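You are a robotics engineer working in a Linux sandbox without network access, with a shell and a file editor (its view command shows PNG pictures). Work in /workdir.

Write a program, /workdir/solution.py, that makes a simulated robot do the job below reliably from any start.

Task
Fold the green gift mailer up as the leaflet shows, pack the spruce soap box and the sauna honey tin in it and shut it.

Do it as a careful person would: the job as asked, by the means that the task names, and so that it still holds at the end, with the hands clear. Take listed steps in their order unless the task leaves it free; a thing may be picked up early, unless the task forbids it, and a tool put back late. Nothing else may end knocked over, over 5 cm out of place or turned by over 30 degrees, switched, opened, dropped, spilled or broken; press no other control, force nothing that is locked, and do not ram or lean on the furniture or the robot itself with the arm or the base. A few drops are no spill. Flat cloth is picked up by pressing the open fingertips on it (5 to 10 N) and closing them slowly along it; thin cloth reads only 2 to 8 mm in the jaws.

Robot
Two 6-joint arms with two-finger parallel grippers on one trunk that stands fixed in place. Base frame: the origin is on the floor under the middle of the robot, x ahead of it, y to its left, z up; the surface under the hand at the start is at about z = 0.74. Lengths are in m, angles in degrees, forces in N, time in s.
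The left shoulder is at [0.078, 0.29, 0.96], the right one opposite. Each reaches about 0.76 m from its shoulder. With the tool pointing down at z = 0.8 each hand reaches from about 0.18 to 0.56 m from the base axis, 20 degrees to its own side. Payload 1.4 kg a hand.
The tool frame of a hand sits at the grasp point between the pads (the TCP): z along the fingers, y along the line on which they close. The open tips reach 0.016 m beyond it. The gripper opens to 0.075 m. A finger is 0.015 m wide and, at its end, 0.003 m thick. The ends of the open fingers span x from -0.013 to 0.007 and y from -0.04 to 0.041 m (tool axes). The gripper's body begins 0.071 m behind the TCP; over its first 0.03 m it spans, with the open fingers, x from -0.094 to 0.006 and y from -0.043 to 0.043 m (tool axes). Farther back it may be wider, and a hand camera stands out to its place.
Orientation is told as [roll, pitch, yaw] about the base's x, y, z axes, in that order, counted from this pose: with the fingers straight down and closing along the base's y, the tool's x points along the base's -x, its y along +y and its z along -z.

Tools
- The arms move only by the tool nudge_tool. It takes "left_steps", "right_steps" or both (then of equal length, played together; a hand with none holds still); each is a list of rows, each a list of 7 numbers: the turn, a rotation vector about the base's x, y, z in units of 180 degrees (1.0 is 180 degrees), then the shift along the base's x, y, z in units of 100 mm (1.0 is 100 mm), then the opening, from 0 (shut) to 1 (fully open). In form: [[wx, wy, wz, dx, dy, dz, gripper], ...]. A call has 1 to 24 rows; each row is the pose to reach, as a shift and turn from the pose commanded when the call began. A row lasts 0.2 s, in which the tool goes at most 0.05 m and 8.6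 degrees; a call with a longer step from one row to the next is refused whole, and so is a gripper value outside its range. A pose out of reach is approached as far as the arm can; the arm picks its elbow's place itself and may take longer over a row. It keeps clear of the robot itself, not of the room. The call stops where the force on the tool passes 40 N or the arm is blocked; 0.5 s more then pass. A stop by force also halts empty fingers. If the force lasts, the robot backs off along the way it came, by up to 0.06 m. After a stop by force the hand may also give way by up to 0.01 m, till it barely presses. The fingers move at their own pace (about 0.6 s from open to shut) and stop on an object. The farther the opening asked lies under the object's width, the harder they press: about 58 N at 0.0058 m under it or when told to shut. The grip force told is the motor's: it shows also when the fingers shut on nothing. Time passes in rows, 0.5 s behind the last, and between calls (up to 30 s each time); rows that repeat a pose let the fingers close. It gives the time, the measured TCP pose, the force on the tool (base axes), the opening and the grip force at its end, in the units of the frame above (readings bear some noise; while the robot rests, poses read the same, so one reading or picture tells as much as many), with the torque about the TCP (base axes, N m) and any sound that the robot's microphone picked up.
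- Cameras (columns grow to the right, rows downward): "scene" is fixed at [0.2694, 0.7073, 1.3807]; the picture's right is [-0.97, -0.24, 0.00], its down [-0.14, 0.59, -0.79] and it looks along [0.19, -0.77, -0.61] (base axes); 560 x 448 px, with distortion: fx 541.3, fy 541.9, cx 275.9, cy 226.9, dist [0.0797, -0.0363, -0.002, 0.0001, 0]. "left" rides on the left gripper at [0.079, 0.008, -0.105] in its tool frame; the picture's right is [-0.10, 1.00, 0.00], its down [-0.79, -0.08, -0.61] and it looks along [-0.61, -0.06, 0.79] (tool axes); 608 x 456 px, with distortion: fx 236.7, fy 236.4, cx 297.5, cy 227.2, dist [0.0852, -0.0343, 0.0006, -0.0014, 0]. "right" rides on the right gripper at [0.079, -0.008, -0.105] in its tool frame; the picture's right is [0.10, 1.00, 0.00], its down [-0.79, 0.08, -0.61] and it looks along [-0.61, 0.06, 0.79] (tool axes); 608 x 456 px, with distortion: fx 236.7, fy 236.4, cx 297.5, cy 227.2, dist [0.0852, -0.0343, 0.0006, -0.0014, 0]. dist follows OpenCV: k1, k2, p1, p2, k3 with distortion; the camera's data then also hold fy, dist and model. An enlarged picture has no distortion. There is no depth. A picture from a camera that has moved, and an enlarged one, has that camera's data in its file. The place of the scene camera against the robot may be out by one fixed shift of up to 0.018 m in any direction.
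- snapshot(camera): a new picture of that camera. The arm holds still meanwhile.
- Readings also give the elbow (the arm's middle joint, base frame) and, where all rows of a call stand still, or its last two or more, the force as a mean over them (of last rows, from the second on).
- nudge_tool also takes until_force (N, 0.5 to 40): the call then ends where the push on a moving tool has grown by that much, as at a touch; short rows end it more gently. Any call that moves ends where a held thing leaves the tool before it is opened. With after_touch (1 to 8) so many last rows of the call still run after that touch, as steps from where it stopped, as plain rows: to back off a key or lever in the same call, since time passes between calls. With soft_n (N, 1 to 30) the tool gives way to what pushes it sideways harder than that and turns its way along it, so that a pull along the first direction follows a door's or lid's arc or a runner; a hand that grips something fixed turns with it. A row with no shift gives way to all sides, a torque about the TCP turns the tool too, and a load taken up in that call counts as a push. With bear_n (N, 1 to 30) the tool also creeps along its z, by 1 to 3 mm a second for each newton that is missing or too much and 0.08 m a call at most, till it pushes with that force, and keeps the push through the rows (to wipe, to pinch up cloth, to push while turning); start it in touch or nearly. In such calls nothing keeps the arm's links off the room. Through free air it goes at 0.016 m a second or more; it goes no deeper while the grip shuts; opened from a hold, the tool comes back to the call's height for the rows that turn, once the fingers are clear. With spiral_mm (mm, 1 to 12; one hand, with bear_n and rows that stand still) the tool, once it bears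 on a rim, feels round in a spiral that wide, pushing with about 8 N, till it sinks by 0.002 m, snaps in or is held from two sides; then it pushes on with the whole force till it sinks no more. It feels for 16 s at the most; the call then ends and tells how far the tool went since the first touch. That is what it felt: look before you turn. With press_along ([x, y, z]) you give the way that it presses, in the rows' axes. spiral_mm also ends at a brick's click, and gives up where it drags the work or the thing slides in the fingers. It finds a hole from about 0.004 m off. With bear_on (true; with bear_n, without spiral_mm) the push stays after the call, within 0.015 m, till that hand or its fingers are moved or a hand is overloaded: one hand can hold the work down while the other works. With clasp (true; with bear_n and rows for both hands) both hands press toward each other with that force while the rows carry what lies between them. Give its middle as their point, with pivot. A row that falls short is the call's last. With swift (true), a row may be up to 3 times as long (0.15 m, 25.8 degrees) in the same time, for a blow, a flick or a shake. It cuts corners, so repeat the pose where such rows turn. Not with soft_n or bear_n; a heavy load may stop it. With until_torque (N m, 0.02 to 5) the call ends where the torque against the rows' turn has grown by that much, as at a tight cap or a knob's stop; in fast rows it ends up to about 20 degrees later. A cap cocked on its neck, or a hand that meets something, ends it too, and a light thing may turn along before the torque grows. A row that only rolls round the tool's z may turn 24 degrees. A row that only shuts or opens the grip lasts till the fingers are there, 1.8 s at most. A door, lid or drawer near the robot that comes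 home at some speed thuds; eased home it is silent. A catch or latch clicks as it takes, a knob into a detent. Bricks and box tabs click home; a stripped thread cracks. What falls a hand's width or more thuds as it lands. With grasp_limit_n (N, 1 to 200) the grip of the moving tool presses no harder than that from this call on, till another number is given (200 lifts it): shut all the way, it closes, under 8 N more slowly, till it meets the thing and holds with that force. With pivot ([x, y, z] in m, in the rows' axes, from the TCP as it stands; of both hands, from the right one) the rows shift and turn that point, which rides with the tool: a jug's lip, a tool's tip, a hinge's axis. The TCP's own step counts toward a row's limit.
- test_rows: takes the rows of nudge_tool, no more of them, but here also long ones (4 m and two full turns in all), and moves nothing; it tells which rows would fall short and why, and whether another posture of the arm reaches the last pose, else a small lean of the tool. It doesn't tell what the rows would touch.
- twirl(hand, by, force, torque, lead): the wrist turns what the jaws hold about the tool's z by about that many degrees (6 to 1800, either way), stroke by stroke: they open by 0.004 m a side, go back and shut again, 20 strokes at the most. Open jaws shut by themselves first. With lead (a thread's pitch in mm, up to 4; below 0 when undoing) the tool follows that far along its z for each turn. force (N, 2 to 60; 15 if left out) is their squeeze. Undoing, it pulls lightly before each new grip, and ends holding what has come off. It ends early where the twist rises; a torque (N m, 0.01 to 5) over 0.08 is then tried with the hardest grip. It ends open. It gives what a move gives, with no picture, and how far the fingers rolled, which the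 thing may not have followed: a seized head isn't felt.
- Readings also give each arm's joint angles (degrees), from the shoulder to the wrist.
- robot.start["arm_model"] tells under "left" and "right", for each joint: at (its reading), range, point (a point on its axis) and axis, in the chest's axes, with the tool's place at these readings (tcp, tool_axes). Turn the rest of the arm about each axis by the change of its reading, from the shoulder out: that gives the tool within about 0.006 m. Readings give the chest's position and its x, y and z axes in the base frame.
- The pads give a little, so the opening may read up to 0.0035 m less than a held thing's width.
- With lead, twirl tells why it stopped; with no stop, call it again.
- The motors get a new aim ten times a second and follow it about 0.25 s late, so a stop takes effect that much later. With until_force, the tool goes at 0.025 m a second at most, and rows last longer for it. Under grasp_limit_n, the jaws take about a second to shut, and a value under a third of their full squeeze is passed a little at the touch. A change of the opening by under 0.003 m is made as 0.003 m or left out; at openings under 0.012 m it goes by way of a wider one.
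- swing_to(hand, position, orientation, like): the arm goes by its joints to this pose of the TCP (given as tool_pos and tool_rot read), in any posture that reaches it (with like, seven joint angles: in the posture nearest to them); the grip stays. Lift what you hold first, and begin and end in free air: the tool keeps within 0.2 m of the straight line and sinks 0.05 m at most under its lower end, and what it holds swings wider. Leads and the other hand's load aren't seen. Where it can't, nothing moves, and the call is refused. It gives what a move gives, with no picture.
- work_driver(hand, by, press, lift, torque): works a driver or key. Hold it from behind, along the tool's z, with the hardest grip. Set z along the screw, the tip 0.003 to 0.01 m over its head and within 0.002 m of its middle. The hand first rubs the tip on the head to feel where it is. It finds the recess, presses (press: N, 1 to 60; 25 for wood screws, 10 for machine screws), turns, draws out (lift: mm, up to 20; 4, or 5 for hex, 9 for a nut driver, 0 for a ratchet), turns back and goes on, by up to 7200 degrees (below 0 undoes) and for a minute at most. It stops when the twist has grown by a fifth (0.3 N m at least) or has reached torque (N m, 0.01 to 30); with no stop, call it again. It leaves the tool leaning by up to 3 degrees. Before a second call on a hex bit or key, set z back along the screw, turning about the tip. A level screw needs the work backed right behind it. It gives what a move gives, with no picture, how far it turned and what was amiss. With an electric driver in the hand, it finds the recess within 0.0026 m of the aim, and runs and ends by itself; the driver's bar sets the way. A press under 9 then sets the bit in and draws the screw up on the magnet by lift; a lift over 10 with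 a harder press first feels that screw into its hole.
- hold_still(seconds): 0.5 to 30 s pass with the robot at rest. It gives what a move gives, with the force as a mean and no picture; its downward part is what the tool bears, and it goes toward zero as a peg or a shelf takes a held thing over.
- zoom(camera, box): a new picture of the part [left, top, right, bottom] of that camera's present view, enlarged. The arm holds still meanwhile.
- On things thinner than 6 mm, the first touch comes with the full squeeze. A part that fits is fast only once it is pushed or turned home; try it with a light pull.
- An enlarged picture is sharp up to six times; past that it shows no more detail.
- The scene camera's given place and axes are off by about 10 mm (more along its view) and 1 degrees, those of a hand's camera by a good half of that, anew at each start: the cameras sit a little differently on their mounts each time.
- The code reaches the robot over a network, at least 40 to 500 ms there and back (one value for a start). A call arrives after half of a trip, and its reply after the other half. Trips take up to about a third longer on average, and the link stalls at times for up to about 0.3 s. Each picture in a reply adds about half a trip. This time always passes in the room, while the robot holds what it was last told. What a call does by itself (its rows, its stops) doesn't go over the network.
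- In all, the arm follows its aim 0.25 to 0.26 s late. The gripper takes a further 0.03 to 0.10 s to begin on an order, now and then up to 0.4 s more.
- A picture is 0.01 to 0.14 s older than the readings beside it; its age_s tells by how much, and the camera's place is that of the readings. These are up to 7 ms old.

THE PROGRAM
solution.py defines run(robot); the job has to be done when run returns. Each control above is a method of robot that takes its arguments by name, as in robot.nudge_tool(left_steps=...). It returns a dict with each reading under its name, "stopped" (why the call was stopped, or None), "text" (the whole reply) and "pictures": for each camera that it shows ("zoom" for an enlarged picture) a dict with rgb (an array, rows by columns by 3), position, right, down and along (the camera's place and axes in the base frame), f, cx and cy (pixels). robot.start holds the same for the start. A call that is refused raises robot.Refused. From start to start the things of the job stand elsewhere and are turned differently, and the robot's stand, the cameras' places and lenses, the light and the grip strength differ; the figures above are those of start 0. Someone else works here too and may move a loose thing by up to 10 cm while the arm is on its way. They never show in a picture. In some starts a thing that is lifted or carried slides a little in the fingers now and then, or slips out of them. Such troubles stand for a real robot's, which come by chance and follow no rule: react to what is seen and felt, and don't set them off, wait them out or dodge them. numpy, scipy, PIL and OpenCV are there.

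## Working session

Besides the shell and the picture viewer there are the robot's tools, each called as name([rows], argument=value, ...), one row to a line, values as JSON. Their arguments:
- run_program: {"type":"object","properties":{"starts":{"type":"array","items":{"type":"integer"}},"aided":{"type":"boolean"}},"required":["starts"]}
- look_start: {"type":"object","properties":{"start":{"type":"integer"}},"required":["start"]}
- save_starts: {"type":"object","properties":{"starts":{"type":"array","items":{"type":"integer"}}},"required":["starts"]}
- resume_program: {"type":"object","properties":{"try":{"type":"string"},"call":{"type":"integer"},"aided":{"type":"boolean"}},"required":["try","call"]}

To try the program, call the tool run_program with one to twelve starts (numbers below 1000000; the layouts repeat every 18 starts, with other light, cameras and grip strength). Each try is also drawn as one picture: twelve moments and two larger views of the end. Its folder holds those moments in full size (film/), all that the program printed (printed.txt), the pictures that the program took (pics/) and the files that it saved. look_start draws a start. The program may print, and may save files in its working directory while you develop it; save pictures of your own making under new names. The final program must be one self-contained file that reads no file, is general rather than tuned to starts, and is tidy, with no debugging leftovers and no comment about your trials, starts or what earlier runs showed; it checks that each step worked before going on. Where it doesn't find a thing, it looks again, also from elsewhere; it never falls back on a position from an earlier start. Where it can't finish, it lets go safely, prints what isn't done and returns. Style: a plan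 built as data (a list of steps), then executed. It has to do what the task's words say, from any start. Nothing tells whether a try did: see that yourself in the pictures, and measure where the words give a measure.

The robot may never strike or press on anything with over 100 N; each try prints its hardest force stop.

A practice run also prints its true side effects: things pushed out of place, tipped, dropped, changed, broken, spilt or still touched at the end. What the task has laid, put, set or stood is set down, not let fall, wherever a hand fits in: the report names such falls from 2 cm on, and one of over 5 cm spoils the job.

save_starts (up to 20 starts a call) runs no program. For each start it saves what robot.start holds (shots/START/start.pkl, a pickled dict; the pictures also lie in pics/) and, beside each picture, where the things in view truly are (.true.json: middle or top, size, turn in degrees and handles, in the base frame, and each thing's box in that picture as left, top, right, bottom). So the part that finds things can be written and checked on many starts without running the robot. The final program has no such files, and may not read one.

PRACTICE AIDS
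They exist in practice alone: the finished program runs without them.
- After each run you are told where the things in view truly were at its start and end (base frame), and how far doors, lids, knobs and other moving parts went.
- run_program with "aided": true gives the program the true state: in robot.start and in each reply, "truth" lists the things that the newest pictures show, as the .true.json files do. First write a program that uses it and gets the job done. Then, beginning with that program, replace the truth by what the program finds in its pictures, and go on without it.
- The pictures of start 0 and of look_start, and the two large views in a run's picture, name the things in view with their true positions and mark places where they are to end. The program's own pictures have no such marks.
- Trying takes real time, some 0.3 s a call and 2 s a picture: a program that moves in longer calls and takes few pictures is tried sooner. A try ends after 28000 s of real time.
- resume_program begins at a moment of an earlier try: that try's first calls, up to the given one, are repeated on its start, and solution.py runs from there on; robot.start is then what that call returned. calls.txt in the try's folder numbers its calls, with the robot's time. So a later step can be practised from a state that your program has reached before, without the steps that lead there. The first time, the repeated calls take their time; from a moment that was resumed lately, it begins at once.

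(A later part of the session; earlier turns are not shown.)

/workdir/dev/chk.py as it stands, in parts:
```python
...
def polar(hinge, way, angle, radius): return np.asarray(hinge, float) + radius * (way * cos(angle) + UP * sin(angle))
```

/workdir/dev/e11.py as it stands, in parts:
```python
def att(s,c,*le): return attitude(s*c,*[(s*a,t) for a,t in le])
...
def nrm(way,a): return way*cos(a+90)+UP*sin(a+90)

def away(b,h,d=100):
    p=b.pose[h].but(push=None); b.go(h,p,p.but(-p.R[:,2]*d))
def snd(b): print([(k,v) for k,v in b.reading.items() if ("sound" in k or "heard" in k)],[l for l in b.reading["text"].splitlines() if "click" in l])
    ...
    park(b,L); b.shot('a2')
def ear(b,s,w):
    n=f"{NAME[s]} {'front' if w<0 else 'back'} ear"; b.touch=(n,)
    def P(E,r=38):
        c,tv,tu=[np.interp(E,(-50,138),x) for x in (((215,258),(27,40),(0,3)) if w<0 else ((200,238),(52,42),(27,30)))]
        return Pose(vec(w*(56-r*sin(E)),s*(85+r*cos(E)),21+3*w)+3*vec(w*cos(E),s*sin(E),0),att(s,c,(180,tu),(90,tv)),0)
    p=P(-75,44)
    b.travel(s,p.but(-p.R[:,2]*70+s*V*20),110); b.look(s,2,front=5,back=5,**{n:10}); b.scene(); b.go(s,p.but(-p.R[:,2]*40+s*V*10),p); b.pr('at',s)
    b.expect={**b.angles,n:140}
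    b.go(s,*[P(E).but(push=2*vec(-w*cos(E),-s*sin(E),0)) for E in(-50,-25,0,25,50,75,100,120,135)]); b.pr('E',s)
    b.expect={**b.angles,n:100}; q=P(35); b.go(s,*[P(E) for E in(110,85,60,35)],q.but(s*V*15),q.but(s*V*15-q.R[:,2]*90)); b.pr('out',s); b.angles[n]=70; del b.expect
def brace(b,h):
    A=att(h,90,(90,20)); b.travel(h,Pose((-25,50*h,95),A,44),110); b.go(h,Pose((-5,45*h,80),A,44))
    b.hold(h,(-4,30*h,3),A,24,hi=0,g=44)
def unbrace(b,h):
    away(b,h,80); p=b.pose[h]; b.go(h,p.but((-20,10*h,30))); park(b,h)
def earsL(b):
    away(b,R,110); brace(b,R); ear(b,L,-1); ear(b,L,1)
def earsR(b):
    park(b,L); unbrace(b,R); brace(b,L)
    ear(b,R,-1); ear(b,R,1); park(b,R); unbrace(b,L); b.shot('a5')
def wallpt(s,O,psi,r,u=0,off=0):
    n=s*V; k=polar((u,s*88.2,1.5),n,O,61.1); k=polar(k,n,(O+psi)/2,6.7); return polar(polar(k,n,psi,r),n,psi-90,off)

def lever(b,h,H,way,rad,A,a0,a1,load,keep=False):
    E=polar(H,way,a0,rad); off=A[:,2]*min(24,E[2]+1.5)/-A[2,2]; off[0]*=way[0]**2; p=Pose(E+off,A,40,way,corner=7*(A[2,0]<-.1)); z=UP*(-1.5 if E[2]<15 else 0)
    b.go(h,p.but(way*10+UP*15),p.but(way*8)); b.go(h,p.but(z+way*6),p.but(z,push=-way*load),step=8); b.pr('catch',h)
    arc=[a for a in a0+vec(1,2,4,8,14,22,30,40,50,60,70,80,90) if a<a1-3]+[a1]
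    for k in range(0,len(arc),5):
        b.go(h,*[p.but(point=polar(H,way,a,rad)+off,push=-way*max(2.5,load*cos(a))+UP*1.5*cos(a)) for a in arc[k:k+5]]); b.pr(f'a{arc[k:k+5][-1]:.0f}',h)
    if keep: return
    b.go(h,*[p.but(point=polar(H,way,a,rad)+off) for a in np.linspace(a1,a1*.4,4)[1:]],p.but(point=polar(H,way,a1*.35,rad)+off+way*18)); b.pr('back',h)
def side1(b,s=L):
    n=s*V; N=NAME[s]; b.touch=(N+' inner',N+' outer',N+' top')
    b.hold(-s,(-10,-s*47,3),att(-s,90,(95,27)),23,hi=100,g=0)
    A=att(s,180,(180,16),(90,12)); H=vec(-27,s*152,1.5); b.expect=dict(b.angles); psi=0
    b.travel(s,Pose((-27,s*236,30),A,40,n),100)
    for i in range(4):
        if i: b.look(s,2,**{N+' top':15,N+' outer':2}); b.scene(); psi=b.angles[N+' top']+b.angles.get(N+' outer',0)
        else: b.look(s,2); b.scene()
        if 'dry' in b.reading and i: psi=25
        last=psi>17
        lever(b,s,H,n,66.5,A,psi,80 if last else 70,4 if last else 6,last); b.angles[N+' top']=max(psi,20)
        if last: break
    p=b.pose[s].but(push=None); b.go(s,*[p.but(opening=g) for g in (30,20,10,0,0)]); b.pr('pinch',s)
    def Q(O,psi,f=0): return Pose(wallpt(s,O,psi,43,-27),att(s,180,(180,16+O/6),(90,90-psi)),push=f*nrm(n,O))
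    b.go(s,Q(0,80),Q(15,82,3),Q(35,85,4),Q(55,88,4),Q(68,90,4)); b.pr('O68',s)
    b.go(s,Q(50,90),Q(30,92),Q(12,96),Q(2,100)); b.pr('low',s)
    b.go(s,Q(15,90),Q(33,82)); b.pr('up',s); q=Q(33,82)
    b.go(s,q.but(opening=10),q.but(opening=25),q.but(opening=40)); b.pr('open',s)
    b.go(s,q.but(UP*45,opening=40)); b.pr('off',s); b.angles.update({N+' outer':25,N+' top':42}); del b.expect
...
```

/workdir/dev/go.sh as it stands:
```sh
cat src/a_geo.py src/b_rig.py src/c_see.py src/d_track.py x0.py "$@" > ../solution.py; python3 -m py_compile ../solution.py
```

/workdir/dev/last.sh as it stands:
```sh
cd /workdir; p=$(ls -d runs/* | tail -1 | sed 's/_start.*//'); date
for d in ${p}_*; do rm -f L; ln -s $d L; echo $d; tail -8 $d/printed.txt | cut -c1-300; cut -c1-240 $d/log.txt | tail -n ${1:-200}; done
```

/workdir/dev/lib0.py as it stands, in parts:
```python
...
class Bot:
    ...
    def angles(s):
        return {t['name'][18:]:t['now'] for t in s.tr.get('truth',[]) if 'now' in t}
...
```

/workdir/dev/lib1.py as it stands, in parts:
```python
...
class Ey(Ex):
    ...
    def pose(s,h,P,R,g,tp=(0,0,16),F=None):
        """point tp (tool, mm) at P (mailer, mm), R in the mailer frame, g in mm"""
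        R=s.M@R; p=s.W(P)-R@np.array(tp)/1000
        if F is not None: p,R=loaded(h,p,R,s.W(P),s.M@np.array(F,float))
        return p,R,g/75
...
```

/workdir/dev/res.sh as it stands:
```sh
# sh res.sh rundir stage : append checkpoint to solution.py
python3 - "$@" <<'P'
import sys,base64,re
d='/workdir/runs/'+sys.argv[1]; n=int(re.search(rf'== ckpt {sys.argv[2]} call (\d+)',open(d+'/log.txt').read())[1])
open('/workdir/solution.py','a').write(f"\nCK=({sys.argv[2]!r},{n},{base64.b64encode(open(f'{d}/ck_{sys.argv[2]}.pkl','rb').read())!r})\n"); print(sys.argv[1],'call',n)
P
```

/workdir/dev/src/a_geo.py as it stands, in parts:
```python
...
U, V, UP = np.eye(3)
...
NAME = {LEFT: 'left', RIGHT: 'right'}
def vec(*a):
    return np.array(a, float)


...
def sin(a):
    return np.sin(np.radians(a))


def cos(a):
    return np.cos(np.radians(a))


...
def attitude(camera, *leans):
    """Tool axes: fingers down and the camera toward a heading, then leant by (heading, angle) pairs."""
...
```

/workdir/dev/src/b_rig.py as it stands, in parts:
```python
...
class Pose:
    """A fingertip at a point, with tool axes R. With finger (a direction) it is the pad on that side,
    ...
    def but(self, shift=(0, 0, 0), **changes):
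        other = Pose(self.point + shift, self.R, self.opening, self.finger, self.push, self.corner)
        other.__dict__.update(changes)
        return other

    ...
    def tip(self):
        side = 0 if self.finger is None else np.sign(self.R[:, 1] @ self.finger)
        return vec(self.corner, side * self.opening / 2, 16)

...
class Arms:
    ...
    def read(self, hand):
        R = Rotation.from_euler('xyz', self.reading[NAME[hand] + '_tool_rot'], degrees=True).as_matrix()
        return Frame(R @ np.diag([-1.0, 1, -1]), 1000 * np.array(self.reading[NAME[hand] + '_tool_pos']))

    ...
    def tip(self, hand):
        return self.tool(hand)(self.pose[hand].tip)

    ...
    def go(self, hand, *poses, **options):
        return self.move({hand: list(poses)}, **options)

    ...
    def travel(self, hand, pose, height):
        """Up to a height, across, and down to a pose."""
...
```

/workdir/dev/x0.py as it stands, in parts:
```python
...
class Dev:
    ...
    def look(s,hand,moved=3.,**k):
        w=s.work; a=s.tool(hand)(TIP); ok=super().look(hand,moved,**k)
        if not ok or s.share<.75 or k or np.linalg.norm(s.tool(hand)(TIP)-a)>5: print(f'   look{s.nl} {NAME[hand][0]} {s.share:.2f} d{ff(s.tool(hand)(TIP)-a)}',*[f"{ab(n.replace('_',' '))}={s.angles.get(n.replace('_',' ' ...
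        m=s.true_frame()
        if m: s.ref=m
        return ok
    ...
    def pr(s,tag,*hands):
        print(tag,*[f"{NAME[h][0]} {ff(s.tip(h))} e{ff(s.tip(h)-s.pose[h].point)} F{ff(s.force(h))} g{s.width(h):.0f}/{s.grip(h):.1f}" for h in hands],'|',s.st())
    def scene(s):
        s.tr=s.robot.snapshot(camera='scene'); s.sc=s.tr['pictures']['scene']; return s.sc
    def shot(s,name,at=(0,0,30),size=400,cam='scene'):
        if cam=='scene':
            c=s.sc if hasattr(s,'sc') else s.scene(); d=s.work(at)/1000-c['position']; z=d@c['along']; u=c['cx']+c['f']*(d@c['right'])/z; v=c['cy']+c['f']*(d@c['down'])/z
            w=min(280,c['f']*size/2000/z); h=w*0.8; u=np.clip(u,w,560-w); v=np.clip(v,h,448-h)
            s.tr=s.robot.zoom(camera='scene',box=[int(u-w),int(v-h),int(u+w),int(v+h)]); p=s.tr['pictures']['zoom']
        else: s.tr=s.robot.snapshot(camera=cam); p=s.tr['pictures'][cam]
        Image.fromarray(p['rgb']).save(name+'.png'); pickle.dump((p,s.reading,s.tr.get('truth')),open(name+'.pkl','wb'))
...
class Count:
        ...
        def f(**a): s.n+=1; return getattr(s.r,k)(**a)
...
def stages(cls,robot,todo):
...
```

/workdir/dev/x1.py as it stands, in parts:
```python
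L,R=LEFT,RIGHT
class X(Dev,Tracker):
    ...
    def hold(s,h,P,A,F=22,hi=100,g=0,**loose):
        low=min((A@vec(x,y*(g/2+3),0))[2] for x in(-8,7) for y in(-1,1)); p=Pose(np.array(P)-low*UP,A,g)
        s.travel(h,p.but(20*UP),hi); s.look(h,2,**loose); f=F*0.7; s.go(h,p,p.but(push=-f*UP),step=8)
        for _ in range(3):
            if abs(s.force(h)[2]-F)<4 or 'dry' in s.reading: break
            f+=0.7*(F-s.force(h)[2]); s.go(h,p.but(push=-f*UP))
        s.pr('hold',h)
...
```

View /workdir/v/m.png

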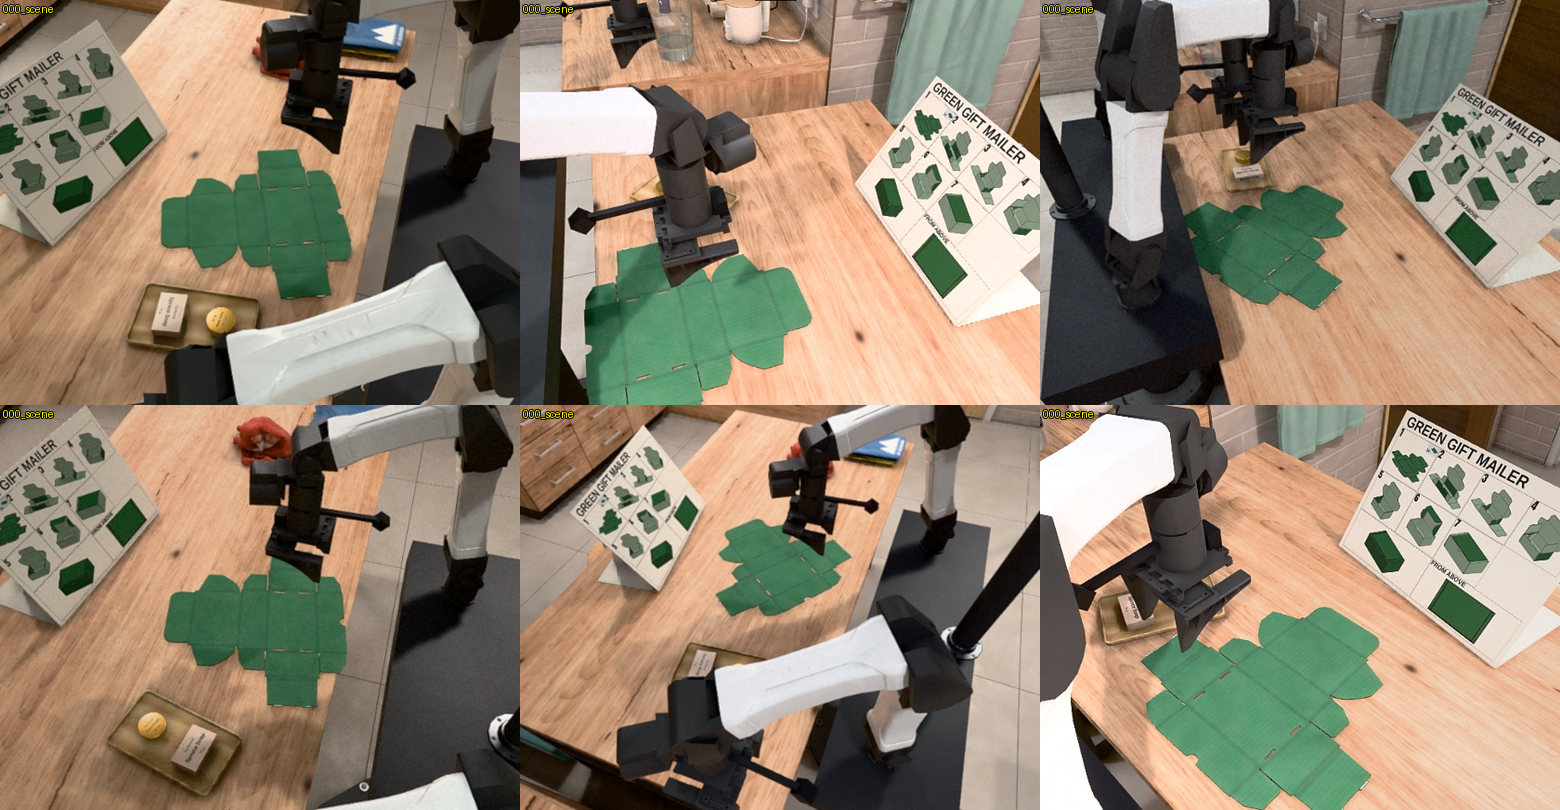

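```bash
cd /workdir/dev; python3 - <<'E'
s=open('e11.py').read()
a=s.index('def ear(b,s,w)'); 
head=s[:a]
lever=s[s.index('def wallpt'):s.index('def side1')]
open('e12.py','w').write(head+lever+'''
def ear(b,s,w):
    n=f"{NAME[s]} {'front' if w<0 else 'back'} ear"; b.touch=(n,)
    def P(E,r=38,off=3):
        A=att(s,90,(90,40)) if w<0 else att(s,*[f(np.interp(E,(-50,138),x)) for f,x in ((float,(200,238)),(lambda t:(180,t),(27,30)),(lambda t:(90,t),(52,42)))])
        return Pose(vec(w*(56-r*sin(E)),s*(85+r*cos(E)),20)+off*vec(w*cos(E),s*sin(E),0),A,0)
    lead=[P(E).but(point=vec(w*u,s*v,20)) for E,u,v in (((-50,118,104),(-50,105,108),(-30,90,115),(-10,72,119),(20,48,122)) if w>0 else ((0,105,112),(0,84,117),(0,60,123),(0,42,121)))]
    p=lead[0]
    b.travel(s,p.but(-p.R[:,2]*60),110); b.look(s,2,front=5,back=5,**{n:10}); b.scene(); b.go(s,p.but(-p.R[:,2]*30),p); b.pr('at',s)
    b.expect={**b.angles,n:140}
    b.go(s,*lead[1:],*[P(E).but(push=1.5*vec(-w*cos(E),-s*sin(E),0)) for E in(50,75,100,120,138)]); b.pr('E',s)
    b.expect={**b.angles,n:100}; q=P(55,38,8); b.go(s,*[P(E,38,6) for E in(110,85)],q,q.but(-q.R[:,2]*70)); b.pr('out',s); b.angles[n]=72; del b.expect
def earsL(b):
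    ear(b,L,1); ear(b,L,-1)
def earsR(b):
    b.hold(L,(-10,179,3),attitude(88,(88,35)),23,hi=90,g=60,front=5,back=5); away(b,R,90)
    ear(b,R,1); ear(b,R,-1); b.shot('a5')
def grab(b,h):
    b.touch=('front',); A=att(h,90,(90,30)); p=Pose((-55,44*h,26),A,44)
    b.travel(h,p.but(-A[:,2]*60),95); b.look(h,3,back=5); b.scene(); b.go(h,p); b.go(h,*[p.but(opening=g) for g in(25,10,0,0)]); b.pr('grab',h)
    p=p.but(opening=0); z=b.tip(h)[2]; p.point[2]=z; b.go(h,p.but(push=-12*UP)); b.pr('press',h); b.angles['front']=90
def letgo(b,h):
    p=b.pose[h].but(push=None); b.go(h,p,p.but(opening=20),p.but(opening=40)); away(b,h,80)
def knee(b,s):
    n=s*V; N=NAME[s]; b.touch=(N+' inner',N+' outer',N+' top','front')
    A=att(s,180,(180,16),(90,12)); H=vec(-27,s*152,1.5); b.expect=dict(b.angles); psi=0
    b.travel(s,Pose((-27,s*236,30),A,40,n),100); b.look(s,5); b.scene()
    for i in range(3):
        lever(b,s,H,n,66.5,A,psi,75,6); b.angles[N+' top']=max(psi,25)
        b.look(s,2,**{N+' top':15,N+' outer':2}); b.scene(); psi=b.angles[N+' top']+b.angles.get(N+' outer',0)
        if psi>17: break
def shovel(b,s):
    n=s*V; N=NAME[s]; H=vec(-15,s*88.2,1.5)
    def P(O,r,t,f=0,dz=0): return Pose(polar(H,n,O,r)-3*nrm(n,O)*min(1,O/10)+dz*UP,att(s,180,(180,20),(90,t)),0,push=f*(-n*cos(O)+UP*.4*(O>0)*cos(O)))
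    b.go(s,P(0,150,30,0,30),P(0,135,48,0,10),P(0,100,48,0,4)); b.pr('sh0',s)
    b.go(s,P(0,75,48,0,1),P(0,63,48,2,0),P(0,61,48,5,0),step=8); b.pr('sh1',s)
    b.go(s,*[P(O,r,48,f) for O,r,f in((4,60,5),(9,59,4),(16,57,3),(26,55,2))]); b.pr('sh2',s)
    b.go(s,*[P(O,53,t,2) for O,t in((40,45),(55,40),(70,35),(82,32),(90,30))]); b.pr('sh3',s,-s)
    b.go(s,P(70,53,35),P(50,53,42),P(30,55,48),P(25,100,48)); b.pr('sh4',s); b.angles.update({N+' outer':40,N+' top':30}); b.shot('a6')
def grabR(b):
    grab(b,R); away(b,L,80)
def kneeL(b): knee(b,L)
def shovelL(b): shovel(b,L)
def roll(b,s=L):
    n=s*V; b.strict=0
    def P(O,psi,t,r=45,u=-8,g=None):
        I=wallpt(s,O,psi,r,u,1.5); y=n*cos(t)-UP*sin(t); m=nrm(n,O)
        g=g or np.clip(((vec(0,s*88.2,1.5)-I)@m-1.5)/(y@m),0,75)
        return Pose(I,att(s,180,(180,28),(90,t)),g,-n)
    p=P(38,65,25,g=60).but(n*14); b.go(s,p.but((0,s*25,-15),opening=0),p); b.pr('at',s)
    b.go(s,*[P(*a).but(push=2*nrm(n,a[1])) for a in [(52,95,30,45,-8,70),(66,125,38,45,-8,70),(76,148,42,45,-8,62)]]); b.pr('148',s)
    for a in [(83,160,40),(91,172,32),(92,200,20),(91,230,10),(90,255,3)]:
        b.go(s,P(*a).but(push=2*nrm(n,a[1]))); b.pr(f'r{a[1]}',s)
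    q=Pose((-8,s*85,18),att(s,180,(180,28)),0); b.go(s,q.but(opening=14),q,q); b.pr('squeeze',s,-s); snd(b)
    b.go(s,q.but(opening=35)); b.pr('open',s); b.go(s,q.but(-q.R[:,2]*90,opening=35)); b.pr('up',s); b.shot('a7')
def run(robot): stages(X,robot,[begin,first,second,back,over,earsL,earsR,grabR,kneeL,shovelL,roll])
''')
E
sh go.sh x1.py e12.py; python3 dry.py 375 -133 -17 5
```

```text
back:755 cL:left wing=13 jR=8
over:757>hold:693 cL:left wing=13
over:757>away:734 cL:left wing=13
earsL:789>ear:784 cL:left front ear=9 cL:left back ear=9
earsL:789>ear:786 cL:left back ear=13 cL:left front ear=1 cL:left inner=8
earsL:789>ear:787 cL:left front ear=2 cL:left back ear=14
earsR:791>hold:693 cL:left wing=13
earsR:791>away:734 cL:left wing=13
earsR:792>ear:784 cL:left wing=13 jR=8 pR=-10 cR:right front ear=10 cR:right back ear=10
earsR:792>ear:786 cL:left wing=13 cR:right back ear=10 cR:right front ear=1 cR:right inner=9
earsR:792>ear:787 cL:left wing=13 cR:right front ear=3 cR:right inner=12
grabR:816>grab:795 cL:left wing=13 cR:front=-1 cR:right front ear=15
grabR:816>grab:796 cL:left wing=13 cR:front=-1
grabR:816>away:734 cL:left wing=13 cR:front=-1
kneeL:817>knee:802 cR:front=-1
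knee:804>lever:770 cR:front=-1
knee:804>lever:773 cR:front=-1
knee:804>lever:775 cR:front=-1
shovelL:818>shovel:810 cR:front=-1 cL:left inner=12
shovelL:818>shovel:811 cL:left inner=8 cR:front=-1
shovelL:818>shovel:812 cL:left inner=14 cR:front=-1
shovelL:818>shovel:813 cL:left front ear=-0 cR:front=-1
shovelL:818>shovel:814 cL:left front ear=7 cR:front=-1
roll:825 cR:front=-1
roll:826 cR:front=-1 cL:left front ear=5
roll:828 cL:left front ear=-1 cR:front=-1
roll:829 cL:left front ear=-1 cR:front=-1
roll:830 cL:left front ear=4 cR:front=-1
time 153
```

```bash
cd /workdir/dev; sed -i 's/A=att(s,90,(90,40)) if w<0/A=att(s,75,(75,36)) if w<0/; s/b.travel(s,p.but(-p.R\[:,2\]\*60),110); b.look(s,2,front=5,back=5,\*\*{n:10}); b.scene(); b.go(s,p.but(-p.R\[:,2\]\*30),p)/b.travel(s,p.but(UP*45),110); b.look(s,2,front=5,back=5,**{n:10}); b.scene(); b.go(s,p)/' e12.py; sh go.sh x1.py e12.py; python3 dry.py 375 -133 -17 5 | grep ear: ; sh res.sh 044_start13 over
```

```text
earsL:789>ear:784 cL:left front ear=4 cL:left wing=-1 cL:left back ear=8
earsL:789>ear:786 cL:left back ear=7 cL:left front ear=3 cL:left inner=8
earsL:789>ear:787 cL:left front ear=2 cL:left back ear=14
earsR:792>ear:784 cL:left wing=13 pR=1 cR:right front ear=4 cR:right wing=13 cR:right back ear=7
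earsR:792>ear:786 cL:left wing=13 cR:right back ear=4 cR:right front ear=3 cR:right inner=9
earsR:792>ear:787 cL:left wing=13 cR:right front ear=2 cR:right inner=12
044_start13 call 63
```

resume_program(try="044_start13", call=63, aided=true)

```text
start 13: the program ran to its end; ended at 175 s after 65 calls; force stops 0; side effects: gift box front is still touched; picture: runs/045_start13/film.png
truly, at the start (base frame, m): green gift mailer middle [0.351, -0.133, 0.741], turned -106.0 degrees; spruce soap box middle [0.27, 0.183, 0.753], turned -91.0 degrees; green gift mailer inside top [0.355, -0.134, 0.743], turned -106.0 degrees; sauna honey tin middle [0.363, 0.175, 0.753], turned -101.0 degrees; green gift mailer front wall middle [0.27, -0.11, 0.741], turned to 0.0 degrees (shut 90.0, open 0.0); green gift mailer left front ear middle [0.3, -0.006, 0.741], turned to -0.0 degrees (shut 90.0, open 0.0); green gift mailer left outer wall middle [0.383, -0.018, 0.741], turned to -0.0 degrees (shut 90.0, open 0.0); green gift mailer back wall middle [0.432, -0.156, 0.741], turned to -0.0 degrees (shut 90.0, open 0.0); green gift mailer right front ear middle [0.241, -0.215, 0.741], turned to -0.0 degrees (shut 90.0, open 0.0); green gift mailer right outer wall middle [0.318, -0.247, 0.741], turned to -0.0 degrees (shut 90.0, open 0.0); green gift mailer left wall top middle [0.392, 0.014, 0.741], turned to 0.0 degrees (shut 90.0, open 0.0); green gift mailer left back ear middle [0.46, -0.051, 0.741], turned to 0.0 degrees (shut 90.0, open 0.0); small order tray middle [0.315, 0.179, 0.745], turned -95.0 degrees; green gift mailer right wall top middle [0.309, -0.28, 0.741], turned to 0.0 degrees (shut 90.0, open 0.0); green gift mailer right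 back ear middle [0.401, -0.26, 0.741], turned to 0.0 degrees (shut 90.0, open 0.0); green gift mailer left inner wall middle [0.401, 0.046, 0.741], turned to 0.0 degrees (shut 90.0, open 0.0)
truly, at the end (base frame, m): green gift mailer middle [0.393, -0.155, 0.742], turned -114.0 degrees; spruce soap box middle [0.27, 0.183, 0.753], turned -91.0 degrees; green gift mailer inside top [0.397, -0.157, 0.743], turned -114.0 degrees; sauna honey tin middle [0.363, 0.175, 0.753], turned -101.0 degrees; green gift mailer right front ear middle [0.327, -0.225, 0.771], turned to 76.2 degrees (shut 90.0, open 0.0); green gift mailer front wall middle [0.343, -0.133, 0.772], turned to 87.8 degrees (shut 90.0, open 0.0); green gift mailer left inner wall middle [0.436, -0.059, 0.812], turned to 70.4 degrees (shut 90.0, open 0.0); green gift mailer left front ear middle [0.4, -0.063, 0.772], turned to 84.4 degrees (shut 90.0, open 0.0); green gift mailer right outer wall middle [0.345, -0.264, 0.742], turned to 0.1 degrees (shut 90.0, open 0.0); green gift mailer left wall top middle [0.446, -0.038, 0.791], turned to 24.3 degrees (shut 90.0, open 0.0); green gift mailer right back ear middle [0.391, -0.255, 0.775], turned to 71.2 degrees (shut 90.0, open 0.0); green gift mailer left outer wall middle [0.438, -0.056, 0.765], turned to 49.7 degrees (shut 90.0, open 0.0); green gift mailer right wall top middle [0.331, -0.295, 0.742], turned to -0.2 degrees (shut 90.0, open 0.0); green gift mailer back wall middle [0.449, -0.18, 0.771], turned to 76.9 degrees (shut 90.0, open 0.0); green gift mailer left back ear middle [0.465, -0.088, 0.775], turned to 75.6 degrees (shut 90.0, open 0.0); green gift mailer left lid wing middle [0.507, -0.097, 0.852], turned to -0.1 degrees (shut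 90.0, open 0.0)
truly, parts that move: green gift mailer front wall turns from 90 (shut) to 0 (open) degrees: 0 at the start, 0 to 156 on the way, 87.8 at the end; green gift mailer left front ear turns from 90 (shut) to 0 (open) degrees: -0 at the start, -46.7 to 137.8 on the way, 84.4 at the end; green gift mailer left outer wall turns from 90 (shut) to 0 (open) degrees: -0 at the start, -0.6 to 90.5 on the way, 49.7 at the end; green gift mailer back wall turns from 90 (shut) to 0 (open) degrees: -0 at the start, -0 to 95.5 on the way, 76.9 at the end; green gift mailer right front ear turns from 90 (shut) to 0 (open) degrees: -0 at the start, -46.7 to 151.3 on the way, 76.2 at the end; green gift mailer right outer wall turns from 90 (shut) to 0 (open) degrees: -0 at the start, -0.1 to 0.2 on the way, 0.1 at the end; green gift mailer left wall top turns from 90 (shut) to 0 (open) degrees: 0 at the start, -0.3 to 54 on the way, 24.3 at the end; green gift mailer left back ear turns from 90 (shut) to 0 (open) degrees: 0 at the start, -40.6 to 139.2 on the way, 75.6 at the end
```

```bash
cd /workdir/dev; sh last.sh
```

```text
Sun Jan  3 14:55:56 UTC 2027
runs/045_start13
   look12 l 1.00 d-5,4,5 F=90 B=94 lbe=-36 | B=92 lbe=-41 rbe=-41 rfe=-26 M3,0,1 y0 t0
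at l 118,105,20 e0,1,0 F-5,0,1 g0/42.9 | B=92 lbe=-41 rbe=-41 rfe=-26
E l 27,58,21 e-1,-1,1 F-4,2,2 g0/42.4 | B=84 lbe=139 rbe=-41 rfe=-26
out l -3,159,62 e2,1,-1 F2,0,-1 g0/42.8 | B=84 lbe=70 rbe=-41 rfe=-26
   look13 l 0.82 d3,0,-3 F=84 B=86 lfe=-17 | F=86 lbe=70 lfe=-26 rbe=-41 rfe=-26
at l -108,113,19 e-3,1,-1 F0,0,2 g0/42.6 | F=86 lbe=70 lfe=-26 rbe=-41 rfe=-26
E l -32,60,18 e-4,2,-2 F4,-0,-1 g0/43.1 | B=84 F=78 lbe=70 lfe=138 rbe=-41 rfe=-26 M2,-9,1 y0 t0
out l -15,154,75 e4,1,-2 F0,-1,-2 g0/42.7 | F=78 lbe=70 lfe=69 rbe=-41 rfe=-26 M2,-9,1 y0 t0
== ckpt earsL call 75 t=102.4
   look14 l 0.76 d-4,4,3 F=81 B=87 | lbe=70 lfe=69 rbe=-41 rfe=-26 M2,-9,1 y0 t0
hold l -13,182,4 e-3,3,-3 F4,0,20 g60/0.1 | lbe=70 lfe=69 rbe=-41 rfe=-26
   look15 r 0.82 d-2,4,1 F=81 B=86 rbe=-35 | B=84 lbe=70 lfe=69 rbe=-41
at r 117,-103,21 e-1,1,1 F-1,0,1 g0/45.6 | B=80 lbe=70 lfe=69 rbe=-40
E r 28,-56,20 e0,2,-0 F-1,-1,-4 g0/45.8 | B=84 F=78 lfe=69 rbe=142 rfe=-26
out r 3,-160,65 e7,-2,2 F-0,0,-1 g0/45.5 | lbe=70 lfe=69 rbe=71 rfe=-26
   look16 r 0.85 d2,1,2 F=80 B=85 rfe=-23 | F=78 lbe=70 lfe=69 rbe=71 rfe=-26
at r -110,-116,19 e-5,-4,-1 F1,0,2 g0/45.8 | F=78 lbe=70 lfe=69 rbe=71 rfe=-26
E r -32,-57,21 e-4,2,1 F1,-1,-0 g0/45.5 | B=84 F=80 lbe=70 lfe=69 rbe=71 rfe=151
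out r -11,-150,77 e8,3,0 F-0,-0,-2 g0/46.6 | lbe=70 lfe=69 rbe=71 rfe=76
== ckpt earsR call 93 t=130.1
   look17 r 0.95 d-1,-2,-1 B=86 | F=80 lbe=70 lfe=69 rbe=71 rfe=76
grab r -55,-44,26 e-0,-0,0 F-1,-3,8 g2/60.0 | B=84 F=90 lbe=70 lfe=69 rbe=71 rfe=76
press r -55,-46,25 e0,-2,-1 F-2,-6,23 g2/60.1 | B=84 F=90 lbe=70 lfe=69 rbe=71 rfe=76
== ckpt grabR call 100 t=137.3
   look18 l 1.25 d8,3,-1 | B=84 F=90 lbe=70 lfe=69 rbe=71 rfe=76
catch l -28,213,0 e-1,-4,3 F-4,10,4 g39/3.8 | B=84 F=90 lbe=70 lfe=69 rbe=71 rfe=76
a14 l -26,212,17 e1,-4,2 F1,9,-0 g40/4.3 | B=84 F=90 lbe=70 lfe=69 li=7 lt=7 rbe=71 rfe=76
a60 l -27,183,58 e0,-2,2 F-1,5,0 g39/1.4 | B=84 F=90 lbe=70 lfe=69 li=48 lt=15 rbe=71 rfe=76
a75 l -27,163,65 e0,-5,2 F-2,2,1 g39/0.4 | B=84 F=90 lbe=70 lfe=69 li=69 lt=14 rbe=71 rfe=76
back l -26,231,28 e1,2,-0 F-0,-0,2 g39/0.1 | B=84 F=90 lbe=70 lfe=69 li=30 rbe=71 rfe=76
   look19 l 1.06 d-2,0,-0 lt=32 lo=-1 | B=84 F=90 lbe=70 lfe=69 li=30 rbe=71 rfe=76
== ckpt kneeL call 111 t=150.5
sh0 l -17,191,5 e-2,2,-1 F-0,-0,1 g0/43.5 | B=84 F=90 lbe=70 lfe=69 li=33 lt=4 rbe=71 rfe=76
sh1 l -14,152,4 e1,3,2 F0,11,-0 g0/43.2 | B=84 F=90 lbe=70 lfe=69 li=48 lo=5 lt=9 rbe=71 rfe=76
sh2 l -11,151,13 e4,12,-10 F5,9,-6 g0/43.2 | B=84 F=89 lbe=70 lfe=69 li=43 lo=12 lt=10 rbe=71 rfe=76 M1,-2,0 y-1 t0
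sh3 l -13,94,54 e2,3,-1 F0,1,-2 g0/42.8 r -50,-47,24 e5,-3,-2 F-1,-4,23 g2/59.8 | B=75 F=88 lbe=87 lfe=88 li=32 lo=82 lt=4 rbe=71 rfe=76 M8,-6,1 y-1 t0
sh4 l -12,181,40 e3,1,-1 F1,0,-1 g0/43.2 | B=75 F=88 lbe=70 lfe=82 li=32 lo=36 lt=4 rbe=71 rfe=76 M8,-6,1 y-1 t0
== ckpt shovelL call 117 t=160.2
at l -11,175,82 e-3,-0,-2 F1,-0,-2 g60/0.0 | B=75 F=88 lbe=70 lfe=82 li=32 lo=36 lt=4 rbe=71 rfe=76 M8,-6,1 y-1 t0
148 l -12,64,91 e-4,1,-1 F-0,0,2 g62/0.1 | B=75 F=88 lbe=87 lfe=89 li=53 lo=83 lt=10 rbe=71 rfe=76 M8,-6,0 y-1 t0
r160 l -11,51,83 e-3,1,-1 F-4,2,2 g58/0.5 | B=75 F=88 lbe=90 lfe=90 li=58 lo=90 lt=12 rbe=71 rfe=76 M8,-6,0 y-1 t0
r172 l -8,40,74 e0,1,-1 F-4,2,2 g58/0.3 | B=75 F=88 lbe=90 lfe=90 li=72 lo=90 lt=16 rbe=71 rfe=76 M8,-6,1 y-1 t0
r200 l -7,42,50 e1,4,-2 F-3,1,2 g54/0.8 | B=75 F=88 lbe=88 lfe=89 li=104 lo=87 lt=16 rbe=71 rfe=76 M8,-6,1 y-1 t0
r230 l -6,51,33 e2,1,1 F-3,1,3 g37/0.5 | B=76 F=88 lbe=90 lfe=90 li=128 lo=90 lt=14 rbe=71 rfe=76 M8,-6,0 y-1 t0
r255 l -6,66,26 e2,-3,6 F-6,-0,9 g23/16.2 | B=76 F=88 lbe=90 lfe=90 li=123 lo=90 lt=35 rbe=71 rfe=76 M8,-6,0 y-1 t0
squeeze l -6,83,24 e2,-2,6 F-5,-0,7 g8/58.0 r -49,-46,24 e6,-2,-2 F-2,-4,24 g2/60.4 | B=76 F=88 lbe=90 lfe=90 li=125 lo=90 lt=54 rbe=71 rfe=76 M8,-6,1 y-1 t0
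[] []
open l -4,77,23 e4,-8,5 F-1,-2,4 g35/0.5 | B=77 F=88 lbe=90 lfe=90 li=119 lo=90 lt=36 rbe=71 rfe=76 M8,-6,1 y-1 t0
up l -48,84,99 e2,-1,2 F3,-3,0 g35/0.0 | B=77 F=88 lbe=76 lfe=84 li=71 lo=50 lt=24 rbe=71 rfe=76 M8,-6,1 y-1 t0
== ckpt roll call 128 t=175.2
```

```bash
cd /workdir/dev; python3 - <<'E'
s=open('e12.py').read()
a=s.index("    b.go(s,P(70,53,35)"); b=s.index('def grabR')
s=s[:a]+"    b.angles.update({N+' outer':90,N+' top':30,N+' front ear':90,N+' back ear':90})\n"+s[b:]
a=s.index("def roll"); b=s.index('def run')
s=s[:a]+'''def roll(b,s=L):
    n=s*V; b.strict=0; b.expect={**b.angles,NAME[s]+' top':90,NAME[s]+' inner':90}
    def P(v,z,t,g,fv=0,fz=0,u=-8): return Pose((u,s*v,z),att(s,180,(180,28),(90,t)),g,-n,push=n*fv+UP*fz)
    for a in [(93,62,30,10,-2,0),(91,72,30,20,-3,0),(86,73,30,25,-5,-1),(81,72,30,30,-4,-3),(77,68,30,35,-2,-5),(74,66,30,40,-1,-6),(62,61,28,50,-1,-3),(50,52,22,58,0,-2),(48,42,15,50,1,-2),(53,31,8,40,2,-1),(66,22,2,25,2,0)]:
        b.go(s,P(*a)); b.pr(f'r{a[:2]}',s)
    q=Pose((-8,s*85,18),att(s,180,(180,28)),0); b.go(s,q.but(opening=14),q,q); b.pr('squeeze',s,-s); snd(b)
    b.go(s,q.but(opening=35)); b.pr('open',s); b.go(s,q.but(-q.R[:,2]*90,opening=35)); b.pr('up',s); b.shot('a7')
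'''+s[b:]
open('e12.py','w').write(s)
E
sh go.sh x1.py e12.py; sh res.sh 045_start13 kneeL
```

```text
045_start13 call 111
```

resume_program(try="045_start13", call=111, aided=true)

```text
start 13: the program ran to its end; ended at 177 s after 20 calls; force stops 0; side effects: gift box front is still touched; picture: runs/046_start13/film.png
truly, at the start (base frame, m): green gift mailer middle [0.351, -0.133, 0.741], turned -106.0 degrees; spruce soap box middle [0.27, 0.183, 0.753], turned -91.0 degrees; green gift mailer inside top [0.355, -0.134, 0.743], turned -106.0 degrees; sauna honey tin middle [0.363, 0.175, 0.753], turned -101.0 degrees; green gift mailer front wall middle [0.27, -0.11, 0.741], turned to 0.0 degrees (shut 90.0, open 0.0); green gift mailer left front ear middle [0.3, -0.006, 0.741], turned to -0.0 degrees (shut 90.0, open 0.0); green gift mailer left outer wall middle [0.383, -0.018, 0.741], turned to -0.0 degrees (shut 90.0, open 0.0); green gift mailer back wall middle [0.432, -0.156, 0.741], turned to -0.0 degrees (shut 90.0, open 0.0); green gift mailer right front ear middle [0.241, -0.215, 0.741], turned to -0.0 degrees (shut 90.0, open 0.0); green gift mailer right outer wall middle [0.318, -0.247, 0.741], turned to -0.0 degrees (shut 90.0, open 0.0); green gift mailer left wall top middle [0.392, 0.014, 0.741], turned to 0.0 degrees (shut 90.0, open 0.0); green gift mailer left back ear middle [0.46, -0.051, 0.741], turned to 0.0 degrees (shut 90.0, open 0.0); small order tray middle [0.315, 0.179, 0.745], turned -95.0 degrees; green gift mailer right wall top middle [0.309, -0.28, 0.741], turned to 0.0 degrees (shut 90.0, open 0.0); green gift mailer right back ear middle [0.401, -0.26, 0.741], turned to 0.0 degrees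 (shut 90.0, open 0.0); green gift mailer left inner wall middle [0.401, 0.046, 0.741], turned to 0.0 degrees (shut 90.0, open 0.0)
truly, at the end (base frame, m): green gift mailer middle [0.395, -0.156, 0.742], turned -114.0 degrees; spruce soap box middle [0.27, 0.183, 0.753], turned -91.0 degrees; green gift mailer inside top [0.398, -0.158, 0.743], turned -114.0 degrees; green gift mailer right front ear middle [0.328, -0.226, 0.772], turned to 76.2 degrees (shut 90.0, open 0.0); green gift mailer front wall middle [0.344, -0.134, 0.772], turned to 87.4 degrees (shut 90.0, open 0.0); green gift mailer left inner wall middle [0.437, -0.062, 0.812], turned to 72.0 degrees (shut 90.0, open 0.0); green gift mailer left front ear middle [0.401, -0.064, 0.772], turned to 84.2 degrees (shut 90.0, open 0.0); green gift mailer right outer wall middle [0.346, -0.265, 0.742], turned to 0.1 degrees (shut 90.0, open 0.0); green gift mailer left wall top middle [0.447, -0.039, 0.792], turned to 25.0 degrees (shut 90.0, open 0.0); green gift mailer right back ear middle [0.391, -0.256, 0.775], turned to 71.2 degrees (shut 90.0, open 0.0); green gift mailer left outer wall middle [0.439, -0.058, 0.765], turned to 50.3 degrees (shut 90.0, open 0.0); green gift mailer right wall top middle [0.332, -0.296, 0.742], turned to -0.2 degrees (shut 90.0, open 0.0); green gift mailer back wall middle [0.45, -0.181, 0.772], turned to 77.8 degrees (shut 90.0, open 0.0); green gift mailer left back ear middle [0.466, -0.089, 0.775], turned to 76.6 degrees (shut 90.0, open 0.0); green gift mailer left lid wing middle [0.506, -0.098, 0.853], turned to -0.1 degrees (shut 90.0, open 0.0); green gift mailer right inner wall middle [0.318, -0.326, 0.742], turned to 0.2 degrees (shut 90.0, open 0.0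)
truly, parts that move: green gift mailer front wall turns from 90 (shut) to 0 (open) degrees: 0 at the start, 0 to 89.8 on the way, 87.4 at the end; green gift mailer left front ear turns from 90 (shut) to 0 (open) degrees: -0 at the start, -25.7 to 137.8 on the way, 84.2 at the end; green gift mailer left outer wall turns from 90 (shut) to 0 (open) degrees: -0 at the start, -0.6 to 90.5 on the way, 50.3 at the end; green gift mailer back wall turns from 90 (shut) to 0 (open) degrees: -0 at the start, -0 to 91.7 on the way, 77.8 at the end; green gift mailer right front ear turns from 90 (shut) to 0 (open) degrees: -0 at the start, -25.7 to 151.3 on the way, 76.2 at the end; green gift mailer right outer wall turns from 90 (shut) to 0 (open) degrees: -0 at the start, -0.1 to 0.2 on the way, 0.1 at the end; green gift mailer left wall top turns from 90 (shut) to 0 (open) degrees: 0 at the start, -0.3 to 55.1 on the way, 25 at the end; green gift mailer left back ear turns from 90 (shut) to 0 (open) degrees: 0 at the start, -40.6 to 139.2 on the way, 76.6 at the end
```

```bash
cd /workdir/dev; sh last.sh | sed 's/ rbe=71 rfe=76//'
```

```text
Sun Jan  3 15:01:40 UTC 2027
runs/046_start13
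sh0 l -18,190,5 e-3,2,-1 F-0,-0,1 g0/43.6 | B=84 F=90 lbe=70 lfe=69 li=33 lt=4
sh1 l -13,154,2 e2,5,1 F-1,12,1 g0/43.6 | B=84 F=90 lbe=70 lfe=69 li=50 lt=10
sh2 l -10,153,14 e5,14,-9 F4,11,-3 g0/43.0 | B=84 F=90 lbe=70 lfe=69 li=44 lo=10 lt=11 M1,-3,0 y-1 t0
sh3 l -10,96,57 e5,4,3 F-3,2,2 g0/43.1 r -49,-49,23 e6,-5,-3 F-1,-6,25 g2/59.5 | B=76 F=87 lbe=86 lfe=88 li=32 lo=78 lt=4 M11,-10,1 y-2 t0
== ckpt shovelL call 115 t=158.5
r(93, 62) l -14,91,60 e-6,-2,-2 F3,1,-2 g10/0.0 | B=76 F=87 lbe=88 lfe=89 li=32 lo=84 lt=4 M11,-10,1 y-2 t0
r(91, 72) l -12,84,75 e-4,-7,3 F2,1,-2 g20/0.0 | B=76 F=87 lbe=89 lfe=89 li=32 lo=89 lt=4 M11,-10,1 y-2 t0
r(86, 73) l -13,76,79 e-5,-10,6 F-3,3,0 g25/0.1 | B=76 F=87 lbe=90 lfe=90 li=35 lo=90 lt=7 M11,-10,1 y-2 t0
r(81, 72) l -13,72,76 e-5,-9,4 F-2,1,6 g30/0.5 | B=76 F=87 lbe=90 lfe=90 li=50 lo=90 lt=10 M11,-10,1 y-2 t0
r(77, 68) l -13,71,70 e-5,-6,2 F-1,0,8 g35/2.1 | B=76 F=87 lbe=90 lfe=90 li=72 lo=90 lt=17 M11,-10,0 y-2 t0
r(74, 66) l -13,71,63 e-5,-3,-3 F-1,-1,7 g40/2.3 | B=76 F=87 lbe=90 lfe=90 li=105 lo=90 lt=18 M11,-10,0 y-2 t0
r(62, 61) l -11,60,60 e-3,-2,-1 F-5,2,3 g51/0.8 | B=76 F=87 lbe=90 lfe=90 li=106 lo=90 lt=14 M11,-10,1 y-2 t0
r(50, 52) l -10,51,51 e-2,1,-1 F-4,1,2 g58/0.2 | B=76 F=87 lbe=89 lfe=89 li=113 lo=89 lt=14 M11,-10,1 y-2 t0
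r(48, 42) l -8,48,42 e0,0,-0 F-4,1,2 g50/1.2 | B=76 F=87 lbe=89 lfe=89 li=120 lo=88 lt=13 M11,-10,1 y-2 t0
r(53, 31) l -7,54,33 e1,1,2 F-3,-1,3 g40/0.9 | B=76 F=87 lbe=90 lfe=90 li=128 lo=90 lt=17 M11,-10,1 y-2 t0
   ! stopped in row 1 (left hand): the held thing left the tool; the commanded pose is now the  []
r(66, 22) l -6,60,29 e2,-6,7 F-2,-0,4 g23/8.8 | B=77 F=87 lbe=90 lfe=90 li=124 lo=90 lt=34 M10,-9,0 y-2 t0
squeeze l -6,81,24 e2,-4,6 F-5,-2,10 g8/56.8 r -47,-47,26 e8,-3,-0 F-1,-1,8 g2/59.5 | B=77 F=87 lbe=90 lfe=90 li=124 lo=90 lt=55 M10,-9,0 y-2 t0
[] []
open l -5,78,20 e3,-7,2 F-3,-0,3 g35/0.9 | B=78 F=87 lbe=90 lfe=90 li=120 lo=90 lt=39 M11,-8,0 y-2 t0
up l -48,86,95 e3,1,-3 F4,-2,0 g35/0.0 | B=78 F=87 lbe=77 lfe=84 li=72 lo=50 lt=25 M9,-7,1 y-1 t0
== ckpt roll call 131 t=176.9
```

```bash
cd /workdir/dev; python3 - <<'E'
s=open('e12.py').read()
a=s.index("def roll"); b=s.index('def run')
s=s[:a]+'''def roll(b,s=L):
    n=s*V; b.strict=0; b.expect={**b.angles,NAME[s]+' top':90,NAME[s]+' inner':90}
    def P(v,z,t,g,fv=0,fz=0,u=-14): return Pose((u,s*v,z),att(s,180,(180,28),(90,t)),g,-n,push=n*fv+UP*fz,corner=7)
    for a in [(93,60,30,10,-2,0),(88,70,30,20,-2,0),(78,70,30,25,-2,-1),(68,70,30,35,-1,-1),(58,67,30,45,-1,-1),(49,60,28,55,-1,-1),(44,50,22,62,0,-1),(44,38,15,58,0,-1),(50,26,8,46,1,-1),(64,16,2,28,2,0)]:
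        b.go(s,P(*a)); b.pr(f'r{a[:2]}',s)
def seat(b,s=L):
    q=Pose((-8,s*85,18),att(s,180,(180,28)),0); b.go(s,q.but(opening=14),q,q); b.pr('squeeze',s,-s); snd(b)
    b.go(s,q.but(opening=35)); b.pr('open',s); b.go(s,q.but(-q.R[:,2]*90,opening=35)); b.pr('up',s); b.shot('a7')
'''+s[b:].replace('roll]','roll,seat]')
open('e12.py','w').write(s)
E
sh go.sh x1.py e12.py; sh res.sh 046_start13 shovelL
```

```text
046_start13 call 115
```

resume_program(try="046_start13", call=115, aided=true)

```text
start 13: the program ran to its end; ended at 175 s after 15 calls; force stops 0; side effects: gift box front is still touched; picture: runs/047_start13/film.png
truly, at the start (base frame, m): green gift mailer middle [0.351, -0.133, 0.741], turned -106.0 degrees; spruce soap box middle [0.27, 0.183, 0.753], turned -91.0 degrees; green gift mailer inside top [0.355, -0.134, 0.743], turned -106.0 degrees; sauna honey tin middle [0.363, 0.175, 0.753], turned -101.0 degrees; green gift mailer front wall middle [0.27, -0.11, 0.741], turned to 0.0 degrees (shut 90.0, open 0.0); green gift mailer left front ear middle [0.3, -0.006, 0.741], turned to -0.0 degrees (shut 90.0, open 0.0); green gift mailer left outer wall middle [0.383, -0.018, 0.741], turned to -0.0 degrees (shut 90.0, open 0.0); green gift mailer back wall middle [0.432, -0.156, 0.741], turned to -0.0 degrees (shut 90.0, open 0.0); green gift mailer right front ear middle [0.241, -0.215, 0.741], turned to -0.0 degrees (shut 90.0, open 0.0); green gift mailer right outer wall middle [0.318, -0.247, 0.741], turned to -0.0 degrees (shut 90.0, open 0.0); green gift mailer left wall top middle [0.392, 0.014, 0.741], turned to 0.0 degrees (shut 90.0, open 0.0); green gift mailer left back ear middle [0.46, -0.051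, 0.741], turned to 0.0 degrees (shut 90.0, open 0.0); small order tray middle [0.315, 0.179, 0.745], turned -95.0 degrees; green gift mailer right wall top middle [0.309, -0.28, 0.741], turned to 0.0 degrees (shut 90.0, open 0.0); green gift mailer right back ear middle [0.401, -0.26, 0.741], turned to 0.0 degrees (shut 90.0, open 0.0); green gift mailer left inner wall middle [0.401, 0.046, 0.741], turned to 0.0 degrees (shut 90.0, open 0.0)
truly, at the end (base frame, m): green gift mailer middle [0.394, -0.159, 0.742], turned -115.0 degrees; spruce soap box middle [0.27, 0.183, 0.753], turned -91.0 degrees; green gift mailer inside top [0.398, -0.161, 0.743], turned -115.0 degrees; sauna honey tin middle [0.363, 0.175, 0.753], turned -101.0 degrees; green gift mailer right front ear middle [0.327, -0.228, 0.772], turned to 76.2 degrees (shut 90.0, open 0.0); green gift mailer front wall middle [0.344, -0.136, 0.772], turned to 87.4 degrees (shut 90.0, open 0.0); green gift mailer left inner wall middle [0.438, -0.063, 0.813], turned to 68.7 degrees (shut 90.0, open 0.0); green gift mailer left front ear middle [0.402, -0.066, 0.772], turned to 84.1 degrees (shut 90.0, open 0.0); green gift mailer right outer wall middle [0.344, -0.267, 0.742], turned to 0.1 degrees (shut 90.0, open 0.0); green gift mailer left wall top middle [0.448, -0.042, 0.792], turned to 24.4 degrees (shut 90.0, open 0.0); green gift mailer right back ear middle [0.39, -0.259, 0.775], turned to 71.2 degrees (shut 90.0, open 0.0); green gift mailer left outer wall middle [0.439, -0.061, 0.765], turned to 49.9 degrees (shut 90.0, open 0.0); green gift mailer right wall top middle [0.33, -0.298, 0.742], turned to -0.2 degrees (shut 90.0, open 0.0); green gift mailer back wall middle [0.449, -0.184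, 0.771], turned to 77.6 degrees (shut 90.0, open 0.0); green gift mailer left back ear middle [0.466, -0.092, 0.775], turned to 76.3 degrees (shut 90.0, open 0.0); green gift mailer right inner wall middle [0.316, -0.328, 0.742], turned to 0.2 degrees (shut 90.0, open 0.0)
truly, parts that move: green gift mailer front wall turns from 90 (shut) to 0 (open) degrees: 0 at the start, 0 to 89.7 on the way, 87.4 at the end; green gift mailer left front ear turns from 90 (shut) to 0 (open) degrees: -0 at the start, -0 to 90.4 on the way, 84.1 at the end; green gift mailer left outer wall turns from 90 (shut) to 0 (open) degrees: -0 at the start, -0 to 90.5 on the way, 49.9 at the end; green gift mailer back wall turns from 90 (shut) to 0 (open) degrees: -0 at the start, -0 to 83.6 on the way, 77.6 at the end; green gift mailer right front ear turns from 90 (shut) to 0 (open) degrees: -0 at the start, -0 to 76.2 on the way, 76.2 at the end; green gift mailer right outer wall turns from 90 (shut) to 0 (open) degrees: -0 at the start, -0 to 0.1 on the way, 0.1 at the end; green gift mailer left wall top turns from 90 (shut) to 0 (open) degrees: 0 at the start, 0 to 54.1 on the way, 24.4 at the end; green gift mailer left back ear turns from 90 (shut) to 0 (open) degrees: 0 at the start, 0 to 91.5 on the way, 76.3 at the end
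```

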